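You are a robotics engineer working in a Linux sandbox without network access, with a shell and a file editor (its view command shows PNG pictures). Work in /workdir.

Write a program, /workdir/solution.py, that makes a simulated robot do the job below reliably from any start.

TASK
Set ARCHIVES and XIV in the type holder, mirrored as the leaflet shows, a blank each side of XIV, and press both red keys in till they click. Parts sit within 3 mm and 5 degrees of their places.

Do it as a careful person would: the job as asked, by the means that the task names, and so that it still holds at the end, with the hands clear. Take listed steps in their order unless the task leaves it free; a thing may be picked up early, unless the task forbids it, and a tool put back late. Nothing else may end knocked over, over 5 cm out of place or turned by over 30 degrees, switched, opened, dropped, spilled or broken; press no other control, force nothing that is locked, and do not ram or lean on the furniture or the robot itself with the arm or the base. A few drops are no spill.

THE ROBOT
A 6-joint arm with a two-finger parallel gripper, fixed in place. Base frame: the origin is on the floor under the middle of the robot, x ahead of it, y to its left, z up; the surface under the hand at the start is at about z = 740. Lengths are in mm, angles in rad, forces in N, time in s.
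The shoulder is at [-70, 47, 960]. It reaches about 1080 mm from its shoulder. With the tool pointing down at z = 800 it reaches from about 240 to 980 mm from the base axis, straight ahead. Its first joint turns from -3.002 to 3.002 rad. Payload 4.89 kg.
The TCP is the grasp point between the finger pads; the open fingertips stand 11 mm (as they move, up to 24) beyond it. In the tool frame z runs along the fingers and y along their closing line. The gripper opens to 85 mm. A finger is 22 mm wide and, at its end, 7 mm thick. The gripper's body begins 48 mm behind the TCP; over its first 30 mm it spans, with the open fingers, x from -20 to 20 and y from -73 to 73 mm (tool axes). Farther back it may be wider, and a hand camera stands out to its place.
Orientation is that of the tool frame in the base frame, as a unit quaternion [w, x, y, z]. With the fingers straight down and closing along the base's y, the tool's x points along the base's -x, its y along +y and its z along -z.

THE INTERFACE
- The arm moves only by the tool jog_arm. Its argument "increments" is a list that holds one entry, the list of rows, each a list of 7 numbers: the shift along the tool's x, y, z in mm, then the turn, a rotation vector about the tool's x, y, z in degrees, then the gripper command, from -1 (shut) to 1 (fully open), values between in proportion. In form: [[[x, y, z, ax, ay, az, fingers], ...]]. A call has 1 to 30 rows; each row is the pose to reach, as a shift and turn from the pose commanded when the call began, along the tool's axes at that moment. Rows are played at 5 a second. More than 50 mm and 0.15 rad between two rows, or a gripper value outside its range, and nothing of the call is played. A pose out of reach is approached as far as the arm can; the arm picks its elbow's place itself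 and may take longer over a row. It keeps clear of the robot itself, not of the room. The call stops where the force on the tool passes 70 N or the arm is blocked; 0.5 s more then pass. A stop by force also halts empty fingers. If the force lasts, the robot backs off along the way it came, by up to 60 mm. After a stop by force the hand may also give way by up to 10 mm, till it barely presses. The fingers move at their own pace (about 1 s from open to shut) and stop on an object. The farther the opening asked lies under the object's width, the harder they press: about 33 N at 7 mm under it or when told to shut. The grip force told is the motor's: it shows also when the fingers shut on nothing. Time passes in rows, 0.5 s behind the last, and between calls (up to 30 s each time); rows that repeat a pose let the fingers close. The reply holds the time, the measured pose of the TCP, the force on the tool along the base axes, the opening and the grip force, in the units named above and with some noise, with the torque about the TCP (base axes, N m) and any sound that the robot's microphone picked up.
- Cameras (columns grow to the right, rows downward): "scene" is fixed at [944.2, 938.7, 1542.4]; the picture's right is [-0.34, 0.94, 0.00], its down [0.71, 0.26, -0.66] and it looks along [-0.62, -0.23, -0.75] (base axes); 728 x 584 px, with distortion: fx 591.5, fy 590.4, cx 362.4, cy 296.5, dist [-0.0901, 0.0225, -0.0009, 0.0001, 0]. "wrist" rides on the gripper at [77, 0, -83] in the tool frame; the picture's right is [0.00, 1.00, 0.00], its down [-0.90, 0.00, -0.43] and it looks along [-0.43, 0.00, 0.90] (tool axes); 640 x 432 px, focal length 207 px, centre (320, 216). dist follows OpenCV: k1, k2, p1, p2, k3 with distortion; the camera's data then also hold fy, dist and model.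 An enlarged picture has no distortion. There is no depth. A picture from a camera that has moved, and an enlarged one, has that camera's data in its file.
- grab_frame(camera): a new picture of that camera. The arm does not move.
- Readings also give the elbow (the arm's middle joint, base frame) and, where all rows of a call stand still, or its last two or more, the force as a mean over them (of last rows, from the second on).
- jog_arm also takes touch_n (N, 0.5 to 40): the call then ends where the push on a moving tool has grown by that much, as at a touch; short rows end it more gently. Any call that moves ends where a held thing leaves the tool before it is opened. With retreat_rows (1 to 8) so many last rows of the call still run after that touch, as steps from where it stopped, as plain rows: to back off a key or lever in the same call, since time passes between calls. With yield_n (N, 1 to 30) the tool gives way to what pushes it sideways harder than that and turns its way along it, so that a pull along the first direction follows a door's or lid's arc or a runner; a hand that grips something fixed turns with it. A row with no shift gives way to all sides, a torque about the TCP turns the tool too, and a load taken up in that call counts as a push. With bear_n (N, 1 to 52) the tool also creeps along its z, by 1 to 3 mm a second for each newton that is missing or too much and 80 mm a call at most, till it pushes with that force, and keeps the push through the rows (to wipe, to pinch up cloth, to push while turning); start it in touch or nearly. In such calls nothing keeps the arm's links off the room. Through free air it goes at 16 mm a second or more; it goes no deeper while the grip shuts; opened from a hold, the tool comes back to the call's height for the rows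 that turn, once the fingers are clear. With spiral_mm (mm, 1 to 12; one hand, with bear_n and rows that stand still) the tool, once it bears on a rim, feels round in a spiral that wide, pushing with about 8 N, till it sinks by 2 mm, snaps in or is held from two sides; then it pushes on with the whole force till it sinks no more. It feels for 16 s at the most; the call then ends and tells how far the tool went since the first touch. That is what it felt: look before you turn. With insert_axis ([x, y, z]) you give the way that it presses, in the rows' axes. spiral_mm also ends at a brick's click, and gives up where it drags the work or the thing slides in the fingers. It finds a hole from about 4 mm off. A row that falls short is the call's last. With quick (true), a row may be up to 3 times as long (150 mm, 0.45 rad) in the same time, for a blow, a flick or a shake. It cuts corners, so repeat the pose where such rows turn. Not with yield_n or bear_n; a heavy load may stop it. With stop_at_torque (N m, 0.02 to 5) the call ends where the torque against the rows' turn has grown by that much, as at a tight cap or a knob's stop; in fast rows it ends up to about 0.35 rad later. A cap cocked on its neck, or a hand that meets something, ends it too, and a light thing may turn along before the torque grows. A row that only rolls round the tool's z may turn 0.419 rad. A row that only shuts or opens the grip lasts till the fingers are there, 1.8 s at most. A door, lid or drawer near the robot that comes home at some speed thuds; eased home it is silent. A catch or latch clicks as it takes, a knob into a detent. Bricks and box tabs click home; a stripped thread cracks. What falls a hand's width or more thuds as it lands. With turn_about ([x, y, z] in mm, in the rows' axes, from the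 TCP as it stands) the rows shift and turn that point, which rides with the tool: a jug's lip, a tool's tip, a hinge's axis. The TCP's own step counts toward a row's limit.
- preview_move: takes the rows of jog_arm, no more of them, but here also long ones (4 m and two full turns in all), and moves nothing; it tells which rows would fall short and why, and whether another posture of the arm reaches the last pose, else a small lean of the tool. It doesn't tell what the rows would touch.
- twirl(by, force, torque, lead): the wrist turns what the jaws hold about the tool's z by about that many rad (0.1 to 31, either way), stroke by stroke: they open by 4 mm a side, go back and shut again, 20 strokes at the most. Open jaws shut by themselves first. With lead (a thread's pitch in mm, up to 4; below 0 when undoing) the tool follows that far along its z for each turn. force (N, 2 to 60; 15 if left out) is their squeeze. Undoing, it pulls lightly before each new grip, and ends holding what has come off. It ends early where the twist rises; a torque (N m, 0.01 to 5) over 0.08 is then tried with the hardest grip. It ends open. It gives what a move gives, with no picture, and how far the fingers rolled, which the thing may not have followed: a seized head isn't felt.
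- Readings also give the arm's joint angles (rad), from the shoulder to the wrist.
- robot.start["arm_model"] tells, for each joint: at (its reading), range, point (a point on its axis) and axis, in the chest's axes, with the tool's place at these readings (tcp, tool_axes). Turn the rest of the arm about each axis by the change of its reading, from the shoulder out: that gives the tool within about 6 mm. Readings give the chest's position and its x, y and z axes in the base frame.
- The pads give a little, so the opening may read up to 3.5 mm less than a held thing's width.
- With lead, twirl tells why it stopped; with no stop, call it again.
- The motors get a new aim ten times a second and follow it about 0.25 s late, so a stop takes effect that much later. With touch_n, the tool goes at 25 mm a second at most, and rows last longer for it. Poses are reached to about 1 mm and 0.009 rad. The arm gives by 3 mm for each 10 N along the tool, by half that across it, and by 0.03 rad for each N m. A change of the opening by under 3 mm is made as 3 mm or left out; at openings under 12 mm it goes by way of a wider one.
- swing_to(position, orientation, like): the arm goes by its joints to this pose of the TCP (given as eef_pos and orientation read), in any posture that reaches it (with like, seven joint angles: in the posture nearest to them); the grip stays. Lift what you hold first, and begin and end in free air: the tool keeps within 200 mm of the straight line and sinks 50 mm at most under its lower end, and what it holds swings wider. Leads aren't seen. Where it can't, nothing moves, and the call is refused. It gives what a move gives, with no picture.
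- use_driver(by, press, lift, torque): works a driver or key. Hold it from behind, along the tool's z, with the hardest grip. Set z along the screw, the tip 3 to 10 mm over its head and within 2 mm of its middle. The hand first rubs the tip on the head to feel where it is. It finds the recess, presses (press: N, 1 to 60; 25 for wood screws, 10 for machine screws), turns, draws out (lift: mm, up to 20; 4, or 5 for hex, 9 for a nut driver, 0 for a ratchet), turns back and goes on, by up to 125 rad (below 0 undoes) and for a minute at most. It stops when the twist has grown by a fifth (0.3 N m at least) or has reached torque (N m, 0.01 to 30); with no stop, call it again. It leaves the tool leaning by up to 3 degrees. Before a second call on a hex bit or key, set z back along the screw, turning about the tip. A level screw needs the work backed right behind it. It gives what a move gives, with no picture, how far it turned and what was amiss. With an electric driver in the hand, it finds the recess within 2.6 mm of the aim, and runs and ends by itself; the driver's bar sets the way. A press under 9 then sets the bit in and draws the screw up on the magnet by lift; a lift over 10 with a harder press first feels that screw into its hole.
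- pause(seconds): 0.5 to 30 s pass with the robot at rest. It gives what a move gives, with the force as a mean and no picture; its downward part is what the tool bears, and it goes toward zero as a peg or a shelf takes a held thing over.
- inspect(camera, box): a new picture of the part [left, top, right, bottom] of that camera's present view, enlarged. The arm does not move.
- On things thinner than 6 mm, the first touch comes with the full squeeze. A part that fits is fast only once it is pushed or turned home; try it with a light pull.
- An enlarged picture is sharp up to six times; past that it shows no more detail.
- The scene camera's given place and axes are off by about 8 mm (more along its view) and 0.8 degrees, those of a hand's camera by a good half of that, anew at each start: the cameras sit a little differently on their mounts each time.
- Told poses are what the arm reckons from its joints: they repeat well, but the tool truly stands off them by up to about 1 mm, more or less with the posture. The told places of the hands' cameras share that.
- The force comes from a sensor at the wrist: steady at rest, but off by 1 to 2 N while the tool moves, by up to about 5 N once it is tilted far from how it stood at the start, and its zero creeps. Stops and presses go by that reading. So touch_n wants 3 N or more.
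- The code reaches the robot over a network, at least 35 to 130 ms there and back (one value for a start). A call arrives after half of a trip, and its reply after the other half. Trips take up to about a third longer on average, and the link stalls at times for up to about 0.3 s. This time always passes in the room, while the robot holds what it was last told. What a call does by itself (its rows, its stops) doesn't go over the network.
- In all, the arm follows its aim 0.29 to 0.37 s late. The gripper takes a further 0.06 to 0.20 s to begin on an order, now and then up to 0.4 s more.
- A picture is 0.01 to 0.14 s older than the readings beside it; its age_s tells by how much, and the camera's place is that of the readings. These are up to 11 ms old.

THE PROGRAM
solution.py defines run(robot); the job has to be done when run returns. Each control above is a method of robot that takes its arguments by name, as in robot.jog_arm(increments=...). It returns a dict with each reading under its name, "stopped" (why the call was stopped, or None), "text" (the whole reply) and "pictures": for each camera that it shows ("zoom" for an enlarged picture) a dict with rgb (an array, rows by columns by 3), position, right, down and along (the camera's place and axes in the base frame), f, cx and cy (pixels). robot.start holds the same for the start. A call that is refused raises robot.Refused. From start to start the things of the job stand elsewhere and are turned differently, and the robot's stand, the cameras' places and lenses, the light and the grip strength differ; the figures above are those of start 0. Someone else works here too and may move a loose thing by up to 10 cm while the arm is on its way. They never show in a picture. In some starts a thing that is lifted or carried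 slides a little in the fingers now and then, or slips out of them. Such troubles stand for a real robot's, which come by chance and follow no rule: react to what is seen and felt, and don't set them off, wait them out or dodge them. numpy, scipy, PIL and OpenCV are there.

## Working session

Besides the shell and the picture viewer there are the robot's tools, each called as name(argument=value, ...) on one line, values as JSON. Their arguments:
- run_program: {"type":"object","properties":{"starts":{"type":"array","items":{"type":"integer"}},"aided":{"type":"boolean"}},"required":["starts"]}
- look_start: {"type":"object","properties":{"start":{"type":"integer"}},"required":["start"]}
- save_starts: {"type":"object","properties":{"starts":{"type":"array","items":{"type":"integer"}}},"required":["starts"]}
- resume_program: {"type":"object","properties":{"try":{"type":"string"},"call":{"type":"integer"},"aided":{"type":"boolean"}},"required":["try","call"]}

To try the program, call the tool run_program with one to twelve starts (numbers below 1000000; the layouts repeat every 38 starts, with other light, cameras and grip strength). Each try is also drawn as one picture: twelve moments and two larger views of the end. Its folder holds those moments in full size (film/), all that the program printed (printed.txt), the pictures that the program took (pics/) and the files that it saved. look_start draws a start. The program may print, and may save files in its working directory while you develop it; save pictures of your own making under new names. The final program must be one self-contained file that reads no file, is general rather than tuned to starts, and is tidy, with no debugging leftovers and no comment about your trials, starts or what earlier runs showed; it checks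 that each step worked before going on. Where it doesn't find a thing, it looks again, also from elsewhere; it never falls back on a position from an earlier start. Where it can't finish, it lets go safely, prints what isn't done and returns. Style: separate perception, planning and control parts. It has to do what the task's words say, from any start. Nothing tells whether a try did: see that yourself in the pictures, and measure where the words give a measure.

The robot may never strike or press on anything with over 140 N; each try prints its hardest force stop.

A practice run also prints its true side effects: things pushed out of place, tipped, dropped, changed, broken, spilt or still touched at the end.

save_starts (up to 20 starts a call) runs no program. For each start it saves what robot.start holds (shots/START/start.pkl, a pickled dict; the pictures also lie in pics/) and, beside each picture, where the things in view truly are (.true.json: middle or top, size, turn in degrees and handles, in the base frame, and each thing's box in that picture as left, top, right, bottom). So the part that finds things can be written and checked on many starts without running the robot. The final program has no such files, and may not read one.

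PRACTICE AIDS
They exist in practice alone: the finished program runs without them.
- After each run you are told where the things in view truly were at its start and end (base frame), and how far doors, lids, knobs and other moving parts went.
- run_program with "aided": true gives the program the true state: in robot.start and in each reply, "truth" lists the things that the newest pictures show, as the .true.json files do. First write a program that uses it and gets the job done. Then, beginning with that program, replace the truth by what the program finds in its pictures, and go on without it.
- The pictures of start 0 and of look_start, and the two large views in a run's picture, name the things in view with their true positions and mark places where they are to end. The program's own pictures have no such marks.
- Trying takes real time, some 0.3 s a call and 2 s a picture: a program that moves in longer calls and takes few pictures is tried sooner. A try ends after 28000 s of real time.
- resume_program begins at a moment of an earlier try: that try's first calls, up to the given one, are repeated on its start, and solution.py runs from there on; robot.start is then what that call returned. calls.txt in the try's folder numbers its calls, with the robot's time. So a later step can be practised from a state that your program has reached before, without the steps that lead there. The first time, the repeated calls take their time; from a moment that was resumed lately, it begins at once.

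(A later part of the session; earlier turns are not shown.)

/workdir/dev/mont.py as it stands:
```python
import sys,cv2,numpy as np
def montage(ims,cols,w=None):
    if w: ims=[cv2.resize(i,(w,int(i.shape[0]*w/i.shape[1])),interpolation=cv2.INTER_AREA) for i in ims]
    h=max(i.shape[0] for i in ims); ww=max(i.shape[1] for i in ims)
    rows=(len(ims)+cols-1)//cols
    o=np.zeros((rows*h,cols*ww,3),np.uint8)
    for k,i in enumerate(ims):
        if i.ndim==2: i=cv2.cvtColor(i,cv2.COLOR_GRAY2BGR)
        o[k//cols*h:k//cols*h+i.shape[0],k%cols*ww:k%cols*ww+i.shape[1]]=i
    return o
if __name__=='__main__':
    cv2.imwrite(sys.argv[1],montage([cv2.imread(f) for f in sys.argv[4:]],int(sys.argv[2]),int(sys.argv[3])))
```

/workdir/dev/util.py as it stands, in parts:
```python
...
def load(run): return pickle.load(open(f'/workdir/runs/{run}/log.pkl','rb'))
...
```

run_program(starts=[63,64,65,66,67,68], aided=true)

```text
start 63: the program ran to its end; ended at 866 s after 445 calls; force stops 0; side effects: none; picture: runs/028_start63/film.png
truly, at the start (base frame, mm): type holder middle [448.0, 705.0, 749.0], turned -102.0 degrees; letter a type middle [741.0, 583.0, 757.0], turned -23.0 degrees; letter r type middle [655.0, 685.0, 757.0], turned 180.0 degrees; letter c type middle [636.0, 588.0, 757.0], turned -110.0 degrees; letter h type middle [720.0, 630.0, 757.0], turned 180.0 degrees; letter i type middle [677.0, 601.0, 757.0], turned -52.0 degrees; letter v type middle [175.0, 617.0, 757.0], turned 140.0 degrees; letter e type middle [639.0, 646.0, 757.0], turned 2.0 degrees; letter s type middle [590.0, 685.0, 757.0], turned 180.0 degrees; blank spacer middle [185.0, 685.0, 755.0], turned 180.0 degrees; letter x type middle [42.0, 625.0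, 757.0], turned 33.0 degrees; letter i type middle [556.0, 660.0, 757.0], turned -173.0 degrees; letter v type middle [126.0, 603.0, 757.0], turned -146.0 degrees; blank spacer middle [85.0, 685.0, 755.0], turned -180.0 degrees; red locking key middle [85.0, 638.0, 753.0], turned -27.0 degrees; red locking key middle [225.0, 646.0, 753.0], turned -95.0 degrees
truly, at the end (base frame, mm): type holder middle [448.0, 705.0, 749.0], turned -102.0 degrees; letter a type middle [457.0, 623.0, 760.0], turned -101.0 degrees; letter r type middle [461.0, 646.0, 760.0], turned -101.0 degrees; letter c type middle [466.0, 668.0, 760.0], turned -101.0 degrees; letter h type middle [470.0, 690.0, 760.0], turned -101.0 degrees; letter i type middle [422.0, 702.0, 760.0], turned -102.0 degrees; letter v type middle [427.0, 719.0, 760.0], turned -102.0 degrees; letter e type middle [481.0, 746.0, 760.0], turned -102.0 degrees; letter s type middle [485.0, 764.0, 760.0], turned -102.0 degrees; blank spacer middle [412.0, 647.0, 758.0], turned 78.0 degrees; letter x type middle [419.0, 684.0, 760.0], turned -102.0 degrees; letter i type middle [474.0, 708.0, 760.0], turned 79.0 degrees; letter v type middle [477.0, 725.0, 760.0], turned -102.0 degrees; blank spacer middle [434.0, 756.0, 758.0], turned 78.0 degrees; red locking key middle [489.0, 780.0, 762.0], turned -102.0 degrees; red locking key middle [441.0, 790.0, 762.0], turned -102.0 degrees
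Setting the key: the part did not come up.
Both lines are set and locked.
JUDGE A:0.5 R:0.9 C:0.2 H:0.3 I:0.5 V:0.8 E:1.1 S:0.9 blank:1.0 X:1.2 I:0.8 V:0.8 blank:0.9 key:0.1 key:0.2
END CPU 167 calls 445 pics 151 t 866.1 leant []

start 64: the program ran to its end; ended at 911 s after 480 calls; force stops 0; side effects: none; picture: runs/028_start64/film.png
truly, at the start (base frame, mm): type holder middle [435.0, 771.0, 749.0], turned -30.0 degrees; letter a type middle [770.0, 625.0, 757.0], turned 180.0 degrees; letter r type middle [705.0, 735.0, 757.0], turned 180.0 degrees; letter c type middle [705.0, 625.0, 757.0], turned 180.0 degrees; letter h type middle [770.0, 680.0, 757.0], turned 180.0 degrees; letter i type middle [705.0, 680.0, 757.0], turned 180.0 degrees; letter v type middle [147.0, 640.0, 757.0], turned 15.0 degrees; letter e type middle [621.0, 646.0, 757.0], turned -22.0 degrees; letter s type middle [615.0, 728.0, 757.0], turned -6.0 degrees; blank spacer middle [230.0, 736.0, 755.0], turned 176.0 degrees; letter x type middle [92.0, 634.0, 757.0], turned 176.0 degrees; letter i type middle [662.0, 678.0, 757.0], turned -144.0 degrees; letter v type middle [99.0, 676.0, 757.0], turned -110.0 degrees; blank spacer middle [130.0, 742.0, 755.0], turned 176.0 degrees; red locking key middle [248.0, 667.0, 753.0], turned 5.0 degrees; red locking key middle [141.0, 686.0, 759.0], turned 176.0 degrees
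truly, at the end (base frame, mm): type holder middle [435.0, 771.0, 749.0], turned -30.0 degrees; letter a type middle [515.0, 752.0, 760.0], turned -30.0 degrees; letter r type middle [494.0, 764.0, 760.0], turned -30.0 degrees; letter c type middle [476.0, 775.0, 760.0], turned -30.0 degrees; letter h type middle [456.0, 786.0, 760.0], turned -30.0 degrees; letter i type middle [440.0, 795.0, 760.0], turned 150.0 degrees; letter v type middle [414.0, 754.0, 760.0], turned -31.0 degrees; letter e type middle [407.0, 815.0, 760.0], turned -31.0 degrees; letter s type middle [391.0, 825.0, 760.0], turned -29.0 degrees; blank spacer middle [382.0, 773.0, 758.0], turned 150.0 degrees; letter x type middle [445.0, 737.0, 760.0], turned -31.0 degrees; letter i type middle [429.0, 745.0, 760.0], turned -31.0 degrees; letter v type middle [425.0, 804.0, 760.0], turned -30.0 degrees; blank spacer middle [477.0, 717.0, 758.0], turned 149.0 degrees; red locking key middle [352.0, 791.0, 762.0], turned -31.0 degrees; red locking key middle [376.0, 833.0, 762.0], turned -31.0 degrees
Both lines are set and locked.
JUDGE A:0.9 R:0.4 C:1.3 H:0.9 I:1.1 V:1.2 E:1.8 S:1.2 blank:0.1 X:0.3 I:0.3 V:0.5 blank:1.0 key:-0.1 key:-0.0
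END CPU 153 calls 480 pics 131 t 910.9 leant []

start 65: the program ran to its end; ended at 795 s after 478 calls; force stops 0; side effects: none; picture: runs/028_start65/film.png
truly, at the start (base frame, mm): type holder middle [331.0, 721.0, 749.0], turned -114.0 degrees; letter a type middle [644.0, 567.0, 757.0], turned 129.0 degrees; letter r type middle [605.0, 685.0, 757.0], turned 180.0 degrees; letter c type middle [641.0, 619.0, 757.0], turned 175.0 degrees; letter h type middle [573.0, 623.0, 757.0], turned -177.0 degrees; letter i type middle [605.0, 630.0, 757.0], turned 180.0 degrees; letter v type middle [164.0, 641.0, 757.0], turned 141.0 degrees; letter e type middle [540.0, 575.0, 757.0], turned 180.0 degrees; letter s type middle [511.0, 674.0, 757.0], turned -61.0 degrees; blank spacer middle [135.0, 685.0, 755.0], turned 180.0 degrees; letter x type middle [4.0, 575.0, 757.0], turned 180.0 degrees; letter i type middle [531.0, 620.0, 757.0], turned -123.0 degrees; letter v type middle [58.0, 575.0, 757.0], turned 180.0 degrees; blank spacer middle [35.0, 685.0, 755.0], turned 180.0 degrees; red locking key middle [124.0, 590.0, 753.0], turned -20.0 degrees; red locking key middle [35.0, 644.0, 753.0], turned 102.0 degrees
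truly, at the end (base frame, mm): type holder middle [331.0, 721.0, 749.0], turned -114.0 degrees; letter a type middle [322.0, 640.0, 760.0], turned -114.0 degrees; letter r type middle [331.0, 661.0, 760.0], turned -114.0 degrees; letter c type middle [340.0, 681.0, 760.0], turned -114.0 degrees; letter h type middle [349.0, 702.0, 760.0], turned -114.0 degrees; letter i type middle [305.0, 724.0, 760.0], turned 66.0 degrees; letter v type middle [363.0, 735.0, 760.0], turned -114.0 degrees; letter e type middle [372.0, 755.0, 760.0], turned -114.0 degrees; letter s type middle [379.0, 771.0, 760.0], turned -114.0 degrees; blank spacer middle [283.0, 672.0, 758.0], turned 66.0 degrees; letter x type middle [298.0, 707.0, 760.0], turned -114.0 degrees; letter i type middle [356.0, 719.0, 760.0], turned -114.0 degrees; letter v type middle [312.0, 739.0, 760.0], turned -114.0 degrees; blank spacer middle [327.0, 774.0, 758.0], turned 66.0 degrees; red locking key middle [386.0, 787.0, 762.0], turned -114.0 degrees; red locking key middle [341.0, 806.0, 762.0], turned -114.0 degrees
Setting the I: the arm was stopped on its way.
Setting the E: the part did not come up.
Setting the X: the part did not come up.
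Setting the key: the arm was stopped on its way.
Both lines are set and locked.
JUDGE A:-0.2 R:0.7 C:0.7 H:0.2 I:0.5 V:0.6 E:0.3 S:1.1 blank:1.0 X:0.8 I:0.3 V:1.5 blank:1.1 key:-0.7 key:0.1
END CPU 146 calls 478 pics 156 t 794.6 leant []

start 66: the simulator could not run this start; take another

start 67: the program ran to its end; ended at 764 s after 407 calls; force stops 0; side effects: none; picture: runs/028_start67/film.png
truly, at the start (base frame, mm): type holder middle [683.0, 302.0, 749.0], turned 40.0 degrees; letter a type middle [845.0, -32.0, 757.0], turned 135.0 degrees; letter r type middle [877.0, 92.0, 757.0], turned 135.0 degrees; letter c type middle [776.0, 47.0, 757.0], turned 147.0 degrees; letter h type middle [823.0, 62.0, 757.0], turned -128.0 degrees; letter i type middle [817.0, 6.0, 757.0], turned 147.0 degrees; letter v type middle [409.0, 411.0, 757.0], turned 89.0 degrees; letter e type middle [735.0, 86.0, 757.0], turned -36.0 degrees; letter s type middle [938.0, -53.0, 748.0], turned -47.0 degrees; blank spacer middle [544.0, 424.0, 755.0], turned 135.0 degrees; letter x type middle [530.0, 344.0, 757.0], turned 127.0 degrees; letter i type middle [902.0, 13.0, 757.0], turned 59.0 degrees; letter v type middle [447.0, 445.0, 757.0], turned 45.0 degrees; blank spacer middle [474.0, 495.0, 755.0], turned 135.0 degrees; red locking key middle [466.0, 411.0, 753.0], turned -130.0 degrees; red locking key middle [395.0, 474.0, 753.0], turned -69.0 degrees
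truly, at the end (base frame, mm): type holder middle [683.0, 302.0, 749.0], turned 40.0 degrees; letter a type middle [728.0, 371.0, 760.0], turned 40.0 degrees; letter r type middle [710.0, 356.0, 760.0], turned 40.0 degrees; letter c type middle [693.0, 342.0, 760.0], turned 40.0 degrees; letter h type middle [676.0, 328.0, 760.0], turned 40.0 degrees; letter i type middle [706.0, 289.0, 760.0], turned -140.0 degrees; letter v type middle [648.0, 305.0, 760.0], turned 40.0 degrees; letter e type middle [631.0, 291.0, 760.0], turned 40.0 degrees; letter s type middle [617.0, 279.0, 760.0], turned 40.0 degrees; blank spacer middle [748.0, 324.0, 758.0], turned 40.0 degrees; letter x type middle [719.0, 300.0, 760.0], turned 40.0 degrees; letter i type middle [662.0, 316.0, 760.0], turned 40.0 degrees; letter v type middle [692.0, 277.0, 760.0], turned 40.0 degrees; blank spacer middle [663.0, 253.0, 758.0], turned 40.0 degrees; red locking key middle [605.0, 269.0, 762.0], turned 40.0 degrees; red locking key middle [636.0, 231.0, 762.0], turned 39.0 degrees
Setting the A: the part did not come up.
Both lines are set and locked.
JUDGE A:1.0 R:1.2 C:1.2 H:1.6 I:1.7 V:1.5 E:1.1 S:1.0 blank:0.7 X:0.9 I:1.7 V:1.0 blank:1.1 key:1.0 key:0.2
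END CPU 129 calls 407 pics 119 t 763.4 leant []

start 68: the program ran to its end; ended at 626 s after 368 calls; force stops 0; side effects: none; picture: runs/028_start68/film.png
truly, at the start (base frame, mm): type holder middle [365.0, 774.0, 749.0], turned -126.0 degrees; letter a type middle [507.0, 681.0, 757.0], turned -180.0 degrees; letter r type middle [675.0, 570.0, 757.0], turned -116.0 degrees; letter c type middle [605.0, 575.0, 757.0], turned 180.0 degrees; letter h type middle [670.0, 630.0, 757.0], turned -180.0 degrees; letter i type middle [605.0, 630.0, 757.0], turned 180.0 degrees; letter v type middle [143.0, 616.0, 757.0], turned 169.0 degrees; letter e type middle [520.0, 572.0, 757.0], turned -41.0 degrees; letter s type middle [560.0, 685.0, 757.0], turned -33.0 degrees; blank spacer middle [85.0, 684.0, 755.0], turned 148.0 degrees; letter x type middle [-19.0, 611.0, 757.0], turned 88.0 degrees; letter i type middle [540.0, 630.0, 757.0], turned 180.0 degrees; letter v type middle [33.0, 576.0, 757.0], turned 179.0 degrees; blank spacer middle [13.0, 687.0, 755.0], turned 179.0 degrees; red locking key middle [97.0, 630.0, 759.0], turned 179.0 degrees; red locking key middle [156.0, 693.0, 753.0], turned 57.0 degrees
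truly, at the end (base frame, mm): type holder middle [365.0, 774.0, 749.0], turned -126.0 degrees; letter a type middle [339.0, 696.0, 760.0], turned -126.0 degrees; letter r type middle [352.0, 715.0, 760.0], turned -126.0 degrees; letter c type middle [365.0, 733.0, 760.0], turned -126.0 degrees; letter h type middle [378.0, 751.0, 760.0], turned -126.0 degrees; letter i type middle [340.0, 781.0, 760.0], turned 54.0 degrees; letter v type middle [399.0, 780.0, 760.0], turned -126.0 degrees; letter e type middle [412.0, 798.0, 760.0], turned -126.0 degrees; letter s type middle [422.0, 813.0, 760.0], turned -126.0 degrees; blank spacer middle [307.0, 736.0, 758.0], turned -126.0 degrees; letter x type middle [329.0, 767.0, 760.0], turned -126.0 degrees; letter i type middle [389.0, 766.0, 760.0], turned 54.0 degrees; letter v type middle [350.0, 796.0, 760.0], turned -126.0 degrees; blank spacer middle [372.0, 826.0, 758.0], turned 54.0 degrees; red locking key middle [432.0, 826.0, 762.0], turned -126.0 degrees; red locking key middle [393.0, 855.0, 762.0], turned -126.0 degrees
Both lines are set and locked.
JUDGE A:0.5 R:1.2 C:1.0 H:1.2 I:1.2 V:1.6 E:1.0 S:1.2 blank:1.6 X:1.5 I:1.5 V:1.2 blank:1.7 key:0.5 key:-0.1
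END CPU 79 calls 368 pics 106 t 625.6 leant []
```

run_program(starts=[69,71,72,74,75,80], aided=true)

```text
start 69: the program ran to its end; ended at 665 s after 379 calls; force stops 0; side effects: none; picture: runs/029_start69/film.png
truly, at the start (base frame, mm): type holder middle [421.0, 684.0, 749.0], turned -106.0 degrees; letter a type middle [720.0, 575.0, 757.0], turned 180.0 degrees; letter r type middle [655.0, 685.0, 757.0], turned 180.0 degrees; letter c type middle [655.0, 584.0, 757.0], turned 3.0 degrees; letter h type middle [699.0, 618.0, 757.0], turned 77.0 degrees; letter i type middle [655.0, 630.0, 757.0], turned 180.0 degrees; letter v type middle [162.0, 575.0, 757.0], turned 180.0 degrees; letter e type middle [590.0, 575.0, 757.0], turned 180.0 degrees; letter s type middle [590.0, 685.0, 757.0], turned 180.0 degrees; blank spacer middle [185.0, 685.0, 755.0], turned 180.0 degrees; letter x type middle [54.0, 575.0, 757.0], turned 180.0 degrees; letter i type middle [602.0, 619.0, 757.0], turned -95.0 degrees; letter v type middle [49.0, 617.0, 757.0], turned 37.0 degrees; blank spacer middle [85.0, 685.0, 755.0], turned 180.0 degrees; red locking key middle [110.0, 578.0, 753.0], turned 177.0 degrees; red locking key middle [195.0, 615.0, 753.0], turned -128.0 degrees
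truly, at the end (base frame, mm): type holder middle [420.0, 684.0, 749.0], turned -106.0 degrees; letter a type middle [422.0, 602.0, 760.0], turned -106.0 degrees; letter r type middle [429.0, 624.0, 760.0], turned -106.0 degrees; letter c type middle [435.0, 646.0, 760.0], turned -106.0 degrees; letter h type middle [441.0, 667.0, 760.0], turned -106.0 degrees; letter i type middle [446.0, 685.0, 760.0], turned 74.0 degrees; letter v type middle [399.0, 699.0, 760.0], turned -106.0 degrees; letter e type middle [457.0, 723.0, 760.0], turned -106.0 degrees; letter s type middle [462.0, 740.0, 760.0], turned -106.0 degrees; blank spacer middle [410.0, 736.0, 758.0], turned 74.0 degrees; letter x type middle [389.0, 666.0, 760.0], turned -106.0 degrees; letter i type middle [395.0, 683.0, 760.0], turned -106.0 degrees; letter v type middle [451.0, 702.0, 760.0], turned -106.0 degrees; blank spacer middle [380.0, 629.0, 758.0], turned 74.0 degrees; red locking key middle [419.0, 769.0, 762.0], turned -106.0 degrees; red locking key middle [467.0, 756.0, 762.0], turned -106.0 degrees
Both lines are set and locked.
JUDGE A:0.4 R:1.0 C:0.2 H:0.8 I:0.7 V:0.6 E:0.4 S:0.9 blank:0.6 X:0.5 I:0.3 V:1.5 blank:0.7 key:-0.2 key:0.4
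END CPU 102 calls 379 pics 106 t 664.7 leant []

start 71: the program ran to its end; ended at 628 s after 371 calls; force stops 0; side effects: none; picture: runs/029_start71/film.png
truly, at the start (base frame, mm): type holder middle [735.0, 376.0, 749.0], turned 123.0 degrees; letter a type middle [820.0, 160.0, 757.0], turned 151.0 degrees; letter r type middle [926.0, 197.0, 757.0], turned -54.0 degrees; letter c type middle [834.0, 120.0, 757.0], turned 135.0 degrees; letter h type middle [919.0, 77.0, 757.0], turned 111.0 degrees; letter i type middle [876.0, 139.0, 757.0], turned -172.0 degrees; letter v type middle [476.0, 478.0, 757.0], turned 133.0 degrees; letter e type middle [862.0, 187.0, 757.0], turned -107.0 degrees; letter s type middle [866.0, 244.0, 757.0], turned 135.0 degrees; blank spacer middle [573.0, 535.0, 755.0], turned 133.0 degrees; letter x type middle [403.0, 557.0, 757.0], turned 133.0 degrees; letter i type middle [801.0, 204.0, 757.0], turned -62.0 degrees; letter v type middle [440.0, 517.0, 757.0], turned 133.0 degrees; blank spacer middle [475.0, 626.0, 755.0], turned -127.0 degrees; red locking key middle [449.0, 574.0, 753.0], turned -138.0 degrees; red locking key middle [503.0, 555.0, 753.0], turned -61.0 degrees
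truly, at the end (base frame, mm): type holder middle [735.0, 376.0, 749.0], turned 123.0 degrees; letter a type middle [672.0, 428.0, 760.0], turned 123.0 degrees; letter r type middle [684.0, 409.0, 760.0], turned 123.0 degrees; letter c type middle [696.0, 390.0, 760.0], turned 122.0 degrees; letter h type middle [708.0, 371.0, 760.0], turned 122.0 degrees; letter i type middle [719.0, 356.0, 760.0], turned 123.0 degrees; letter v type middle [728.0, 341.0, 760.0], turned 123.0 degrees; letter e type middle [739.0, 322.0, 760.0], turned 123.0 degrees; letter s type middle [750.0, 307.0, 760.0], turned 123.0 degrees; blank spacer middle [721.0, 443.0, 758.0], turned 123.0 degrees; letter x type middle [741.0, 410.0, 760.0], turned 123.0 degrees; letter i type middle [751.0, 395.0, 760.0], turned 123.0 degrees; letter v type middle [760.0, 380.0, 760.0], turned 123.0 degrees; blank spacer middle [781.0, 349.0, 758.0], turned -57.0 degrees; red locking key middle [800.0, 320.0, 762.0], turned 122.0 degrees; red locking key middle [758.0, 293.0, 762.0], turned 123.0 degrees
Setting the key: the part is not where it was.
Both lines are set and locked.
JUDGE A:0.1 R:1.3 C:0.8 H:0.7 I:0.7 V:0.9 E:0.6 S:0.3 blank:0.6 X:-0.1 I:-0.3 V:-0.1 blank:0.2 key:-0.2 key:-0.5
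END CPU 126 calls 371 pics 113 t 627.7 leant []

start 72: the program ran to its end; ended at 601 s after 342 calls; force stops 0; side effects: none; picture: runs/029_start72/film.png
truly, at the start (base frame, mm): type holder middle [352.0, 666.0, 749.0], turned -32.0 degrees; letter a type middle [670.0, 575.0, 757.0], turned -180.0 degrees; letter r type middle [580.0, 683.0, 757.0], turned 115.0 degrees; letter c type middle [605.0, 575.0, 757.0], turned -180.0 degrees; letter h type middle [670.0, 630.0, 757.0], turned -180.0 degrees; letter i type middle [579.0, 618.0, 757.0], turned 35.0 degrees; letter v type middle [112.0, 575.0, 757.0], turned -180.0 degrees; letter e type middle [540.0, 575.0, 757.0], turned -180.0 degrees; letter s type middle [631.0, 622.0, 757.0], turned 132.0 degrees; blank spacer middle [164.0, 696.0, 755.0], turned -20.0 degrees; letter x type middle [-4.0, 586.0, 757.0], turned 144.0 degrees; letter i type middle [522.0, 659.0, 757.0], turned -160.0 degrees; letter v type middle [86.0, 647.0, 757.0], turned 1.0 degrees; blank spacer middle [35.0, 685.0, 755.0], turned -180.0 degrees; red locking key middle [120.0, 630.0, 759.0], turned -180.0 degrees; red locking key middle [32.0, 644.0, 753.0], turned -23.0 degrees
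truly, at the end (base frame, mm): type holder middle [352.0, 666.0, 749.0], turned -32.0 degrees; letter a type middle [431.0, 645.0, 760.0], turned -32.0 degrees; letter r type middle [412.0, 657.0, 760.0], turned -32.0 degrees; letter c type middle [393.0, 669.0, 760.0], turned -32.0 degrees; letter h type middle [374.0, 680.0, 760.0], turned -32.0 degrees; letter i type middle [346.0, 640.0, 760.0], turned -32.0 degrees; letter v type middle [331.0, 650.0, 760.0], turned -32.0 degrees; letter e type middle [325.0, 711.0, 760.0], turned -32.0 degrees; letter s type middle [310.0, 721.0, 760.0], turned -32.0 degrees; blank spacer middle [393.0, 611.0, 758.0], turned 148.0 degrees; letter x type middle [361.0, 631.0, 760.0], turned -32.0 degrees; letter i type middle [358.0, 690.0, 760.0], turned -32.0 degrees; letter v type middle [344.0, 700.0, 760.0], turned -32.0 degrees; blank spacer middle [299.0, 671.0, 758.0], turned 148.0 degrees; red locking key middle [296.0, 730.0, 762.0], turned -33.0 degrees; red locking key middle [270.0, 689.0, 762.0], turned -32.0 degrees
Both lines are set and locked.
JUDGE A:0.3 R:1.5 C:1.0 H:1.4 I:1.2 V:1.6 E:1.3 S:1.5 blank:0.7 X:0.8 I:1.2 V:0.8 blank:0.3 key:0.5 key:0.1
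END CPU 74 calls 342 pics 101 t 601.2 leant []

start 74: the program ran to its end; ended at 719 s after 387 calls; force stops 0; side effects: none; picture: runs/029_start74/film.png
truly, at the start (base frame, mm): type holder middle [735.0, 369.0, 749.0], turned 46.0 degrees; letter a type middle [845.0, 39.0, 757.0], turned 135.0 degrees; letter r type middle [883.0, 142.0, 757.0], turned -57.0 degrees; letter c type middle [799.0, 85.0, 757.0], turned 135.0 degrees; letter h type middle [884.0, 78.0, 757.0], turned 135.0 degrees; letter i type middle [859.0, 189.0, 757.0], turned 45.0 degrees; letter v type middle [413.0, 455.0, 757.0], turned 18.0 degrees; letter e type middle [753.0, 131.0, 757.0], turned 135.0 degrees; letter s type middle [831.0, 209.0, 757.0], turned 135.0 degrees; blank spacer middle [494.0, 537.0, 755.0], turned 124.0 degrees; letter x type middle [375.0, 491.0, 757.0], turned 9.0 degrees; letter i type middle [803.0, 136.0, 757.0], turned -178.0 degrees; letter v type middle [522.0, 441.0, 757.0], turned -114.0 degrees; blank spacer middle [418.0, 559.0, 755.0], turned 30.0 degrees; red locking key middle [535.0, 490.0, 753.0], turned 115.0 degrees; red locking key middle [561.0, 461.0, 753.0], turned -129.0 degrees
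truly, at the end (base frame, mm): type holder middle [735.0, 369.0, 749.0], turned 46.0 degrees; letter a type middle [773.0, 442.0, 760.0], turned 46.0 degrees; letter r type middle [756.0, 426.0, 760.0], turned 46.0 degrees; letter c type middle [741.0, 410.0, 760.0], turned 46.0 degrees; letter h type middle [725.0, 394.0, 760.0], turned 46.0 degrees; letter i type middle [758.0, 358.0, 760.0], turned 46.0 degrees; letter v type middle [746.0, 346.0, 760.0], turned 46.0 degrees; letter e type middle [685.0, 353.0, 760.0], turned 46.0 degrees; letter s type middle [672.0, 340.0, 760.0], turned 46.0 degrees; blank spacer middle [720.0, 319.0, 758.0], turned 46.0 degrees; letter x type middle [771.0, 371.0, 760.0], turned 46.0 degrees; letter i type middle [712.0, 381.0, 760.0], turned -134.0 degrees; letter v type middle [700.0, 369.0, 760.0], turned 46.0 degrees; blank spacer middle [797.0, 398.0, 758.0], turned 46.0 degrees; red locking key middle [661.0, 328.0, 762.0], turned 46.0 degrees; red locking key middle [696.0, 293.0, 762.0], turned 46.0 degrees
Both lines are set and locked.
JUDGE A:1.1 R:1.4 C:1.5 H:1.2 I:1.5 V:2.1 E:1.8 S:1.7 blank:0.7 X:1.1 I:0.5 V:1.3 blank:1.5 key:1.1 key:0.1
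END CPU 128 calls 387 pics 112 t 718.5 leant []

start 75: the program ran to its end; ended at 805 s after 450 calls; force stops 0; side effects: none; picture: runs/029_start75/film.png
truly, at the start (base frame, mm): type holder middle [404.0, 696.0, 749.0], turned -87.0 degrees; letter a type middle [720.0, 575.0, 757.0], turned -180.0 degrees; letter r type middle [608.0, 623.0, 757.0], turned -74.0 degrees; letter c type middle [630.0, 579.0, 757.0], turned 165.0 degrees; letter h type middle [738.0, 629.0, 757.0], turned 141.0 degrees; letter i type middle [655.0, 630.0, 757.0], turned -180.0 degrees; letter v type middle [63.0, 564.0, 757.0], turned 124.0 degrees; letter e type middle [590.0, 575.0, 757.0], turned -180.0 degrees; letter s type middle [670.0, 685.0, 757.0], turned -24.0 degrees; blank spacer middle [185.0, 685.0, 755.0], turned -180.0 degrees; letter x type middle [52.0, 632.0, 757.0], turned 117.0 degrees; letter i type middle [561.0, 624.0, 757.0], turned -75.0 degrees; letter v type middle [108.0, 575.0, 757.0], turned -180.0 degrees; blank spacer middle [163.0, 578.0, 755.0], turned 146.0 degrees; red locking key middle [170.0, 630.0, 759.0], turned -180.0 degrees; red locking key middle [135.0, 628.0, 753.0], turned -103.0 degrees
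truly, at the end (base frame, mm): type holder middle [404.0, 696.0, 749.0], turned -87.0 degrees; letter a type middle [432.0, 619.0, 760.0], turned -87.0 degrees; letter r type middle [431.0, 643.0, 760.0], turned -87.0 degrees; letter c type middle [430.0, 664.0, 760.0], turned -87.0 degrees; letter h type middle [428.0, 687.0, 760.0], turned -87.0 degrees; letter i type middle [428.0, 705.0, 760.0], turned -87.0 degrees; letter v type middle [427.0, 723.0, 760.0], turned -87.0 degrees; letter e type middle [425.0, 744.0, 760.0], turned -87.0 degrees; letter s type middle [424.0, 763.0, 760.0], turned -87.0 degrees; blank spacer middle [383.0, 631.0, 758.0], turned 93.0 degrees; letter x type middle [380.0, 669.0, 760.0], turned -87.0 degrees; letter i type middle [380.0, 686.0, 760.0], turned 93.0 degrees; letter v type middle [379.0, 704.0, 760.0], turned -87.0 degrees; blank spacer middle [377.0, 742.0, 758.0], turned -87.0 degrees; red locking key middle [424.0, 779.0, 762.0], turned -86.0 degrees; red locking key middle [375.0, 777.0, 762.0], turned -87.0 degrees
Setting the H: the part did not come up.
Setting the V: the fingers met something.
Setting the blank: the part did not come up.
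Both lines are set and locked.
JUDGE A:0.5 R:0.2 C:1.1 H:0.4 I:1.1 V:0.6 E:1.2 S:0.4 blank:0.6 X:0.3 I:1.2 V:0.9 blank:0.6 key:0.1 key:-0.5
END CPU 118 calls 450 pics 134 t 804.5 leant []

start 80: the program ran to its end; ended at 847 s after 473 calls; force stops 0; side effects: none; picture: runs/029_start80/film.png
truly, at the start (base frame, mm): type holder middle [342.0, 801.0, 749.0], turned 4.0 degrees; letter a type middle [680.0, 690.0, 757.0], turned -168.0 degrees; letter r type middle [594.0, 784.0, 757.0], turned -168.0 degrees; letter c type middle [616.0, 676.0, 757.0], turned -168.0 degrees; letter h type middle [643.0, 744.0, 757.0], turned -75.0 degrees; letter i type middle [724.0, 790.0, 752.0], turned -2.0 degrees; letter v type middle [10.0, 736.0, 757.0], turned 4.0 degrees; letter e type middle [527.0, 653.0, 757.0], turned 162.0 degrees; letter s type middle [511.0, 754.0, 757.0], turned 119.0 degrees; blank spacer middle [135.0, 785.0, 755.0], turned -180.0 degrees; letter x type middle [4.0, 675.0, 757.0], turned -180.0 degrees; letter i type middle [541.0, 716.0, 757.0], turned -168.0 degrees; letter v type middle [105.0, 683.0, 757.0], turned 165.0 degrees; blank spacer middle [35.0, 785.0, 755.0], turned -180.0 degrees; red locking key middle [137.0, 731.0, 753.0], turned 161.0 degrees; red locking key middle [173.0, 734.0, 753.0], turned -21.0 degrees
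truly, at the end (base frame, mm): type holder middle [342.0, 801.0, 749.0], turned 4.0 degrees; letter a type middle [419.0, 831.0, 760.0], turned 4.0 degrees; letter r type middle [395.0, 830.0, 760.0], turned 5.0 degrees; letter c type middle [374.0, 828.0, 760.0], turned 5.0 degrees; letter h type middle [351.0, 826.0, 760.0], turned 5.0 degrees; letter i type middle [353.0, 778.0, 760.0], turned -175.0 degrees; letter v type middle [315.0, 824.0, 760.0], turned 4.0 degrees; letter e type middle [294.0, 822.0, 760.0], turned 5.0 degrees; letter s type middle [276.0, 821.0, 760.0], turned 4.0 degrees; blank spacer middle [297.0, 773.0, 758.0], turned -175.0 degrees; letter x type middle [370.0, 779.0, 760.0], turned 4.0 degrees; letter i type middle [333.0, 825.0, 760.0], turned -175.0 degrees; letter v type middle [335.0, 776.0, 760.0], turned 5.0 degrees; blank spacer middle [408.0, 782.0, 758.0], turned -176.0 degrees; red locking key middle [263.0, 771.0, 762.0], turned 4.0 degrees; red locking key middle [259.0, 820.0, 762.0], turned 4.0 degrees
Both lines are set and locked.
JUDGE A:1.1 R:0.7 C:1.6 H:0.9 I:1.5 V:1.1 E:1.6 S:1.9 blank:1.3 X:1.0 I:1.8 V:1.4 blank:1.1 key:0.5 key:1.0
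END CPU 136 calls 473 pics 131 t 846.7 leant []
```

```bash
cd /workdir/runs; for r in 028_start64 029_start80; do echo $r; grep "gap=2\.[0-9] \|gap=[01]\.[0-9] " $r/trace.txt | grep -v "pos=\[[0-9.]*, [0-9.]*, [78]" | cut -c1-130; grep "find_bench ->" $r/trace.txt | cut -c1-200; done; grep "^approach.*sq False" 029_start80/trace.txt | cut -c1-200; cd ../dev; python3 - <<'E'
from util import *
for r in ('028_start64','029_start80'): print(load(r)['bench'][1][:3,3])
E
```

```text
028_start64
      #58 t=124 rows=1  pos=[500.0, 370.5, 1008.2] F=[1.2, -0.4, -1.3] gap=2.9  
      #59 t=126 rows=3  pos=[499.9, 370.7, 1010.6] F=[1.4, -0.1, -3.9] gap=2.9  
      #60 t=131 rows=22 {'touch_n': 12} pos=[399.6, 379.7, 1013.6] F=[2.0, -0.1, -4.1] gap=2.9  
      #61 t=132 rows=4 {'touch_n': 5} pos=[399.6, 379.6, 1009.5] F=[1.1, -0.6, -2.8] gap=2.9  
      #102 t=219 rows=1  pos=[399.3, 377.6, 1007.7] F=[0.9, 0.8, -0.3] gap=2.9  
      #103 t=220 rows=3  pos=[399.3, 377.7, 1011.4] F=[1.3, 0.3, -4.5] gap=2.9  
      #104 t=224 rows=15 {'touch_n': 12} pos=[339.5, 408.7, 1012.1] F=[1.6, 0.0, -3.9] gap=2.9  
      #105 t=226 rows=4 {'touch_n': 5} pos=[339.6, 409.1, 1008.6] F=[1.3, -0.5, -3.3] gap=2.9  
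      #449 t=852 rows=7  pos=[490.9, 737.3, 925.4] F=[-0.6, 0.4, -0.8] gap=0.0  
      #465 t=882 rows=1  pos=[339.3, 405.1, 1008.4] F=[0.7, -1.0, 1.1] gap=2.9  
      #466 t=883 rows=3  pos=[338.8, 406.0, 1010.7] F=[1.2, 0.0, -3.9] gap=2.9  
      #467 t=888 rows=22 {'touch_n': 12} pos=[446.6, 382.1, 1012.3] F=[1.2, 0.0, -4.2] gap=2.9  
      #468 t=891 rows=12 {'touch_n': 12} pos=[499.7, 370.7, 1010.8] F=[1.0, 0.4, -3.8] gap=2.9  
      #469 t=893 rows=4 {'touch_n': 5} pos=[500.0, 371.0, 1008.2] F=[1.4, -0.2, -1.0] gap=2.9  
   find_bench -> mount d=[ 0.95  0.45 -8.59] r=[ 0.1 -0.1 -0.3] holder [435.5 769.6 757.8] -30.6 leaflet [497.6 527.3 740. ] trays ([176.7 679.2 740. ],[706.1 673.7 740. ]) clutter 2
029_start80
      #271 t=476 rows=3  pos=[340.6, 413.1, 1010.9] F=[-1.9, 0.0, -4.5] gap=2.7  
      #272 t=480 rows=16 {'touch_n': 12} pos=[291.0, 463.0, 1013.0] F=[-2.0, -0.7, -4.2] gap=2.7  
      #273 t=481 rows=4 {'touch_n': 5} pos=[290.6, 462.5, 1008.9] F=[-1.6, -0.5, -3.4] gap=2.7  
      #443 t=795 rows=7  pos=[399.4, 768.6, 925.0] F=[-0.7, 0.1, -1.3] gap=0.0  
      #460 t=824 rows=3  pos=[290.8, 460.6, 1010.5] F=[-1.9, -0.1, -4.2] gap=2.7  
      #461 t=828 rows=15 {'touch_n': 12} pos=[340.1, 412.0, 1011.8] F=[-2.1, -0.2, -4.0] gap=2.7  
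      #462 t=829 rows=4 {'touch_n': 5} pos=[340.3, 412.3, 1008.4] F=[-2.7, -0.2, -3.9] gap=2.7  
   find_bench -> mount d=[-2.66  1.71  1.08] r=[-0.  -0.1  0.2] holder [342.4 801.3 757.8] 4.2 leaflet [342.1 569.5 740. ] trays ([ 84.2 721.9 740. ],[606.3 719.9 740. ]) clutter 2
approach(T[I@[724.3 790.4 751.5] yaw 177.4 up [0. 0. 1.] sh 0.78 ev 47 w23.0 lean 47>47 to [ 12. 741. 756.] final False sq False c43.2])
[499.91 528.03 740.  ]
[343.35 568.32 740.  ]
```

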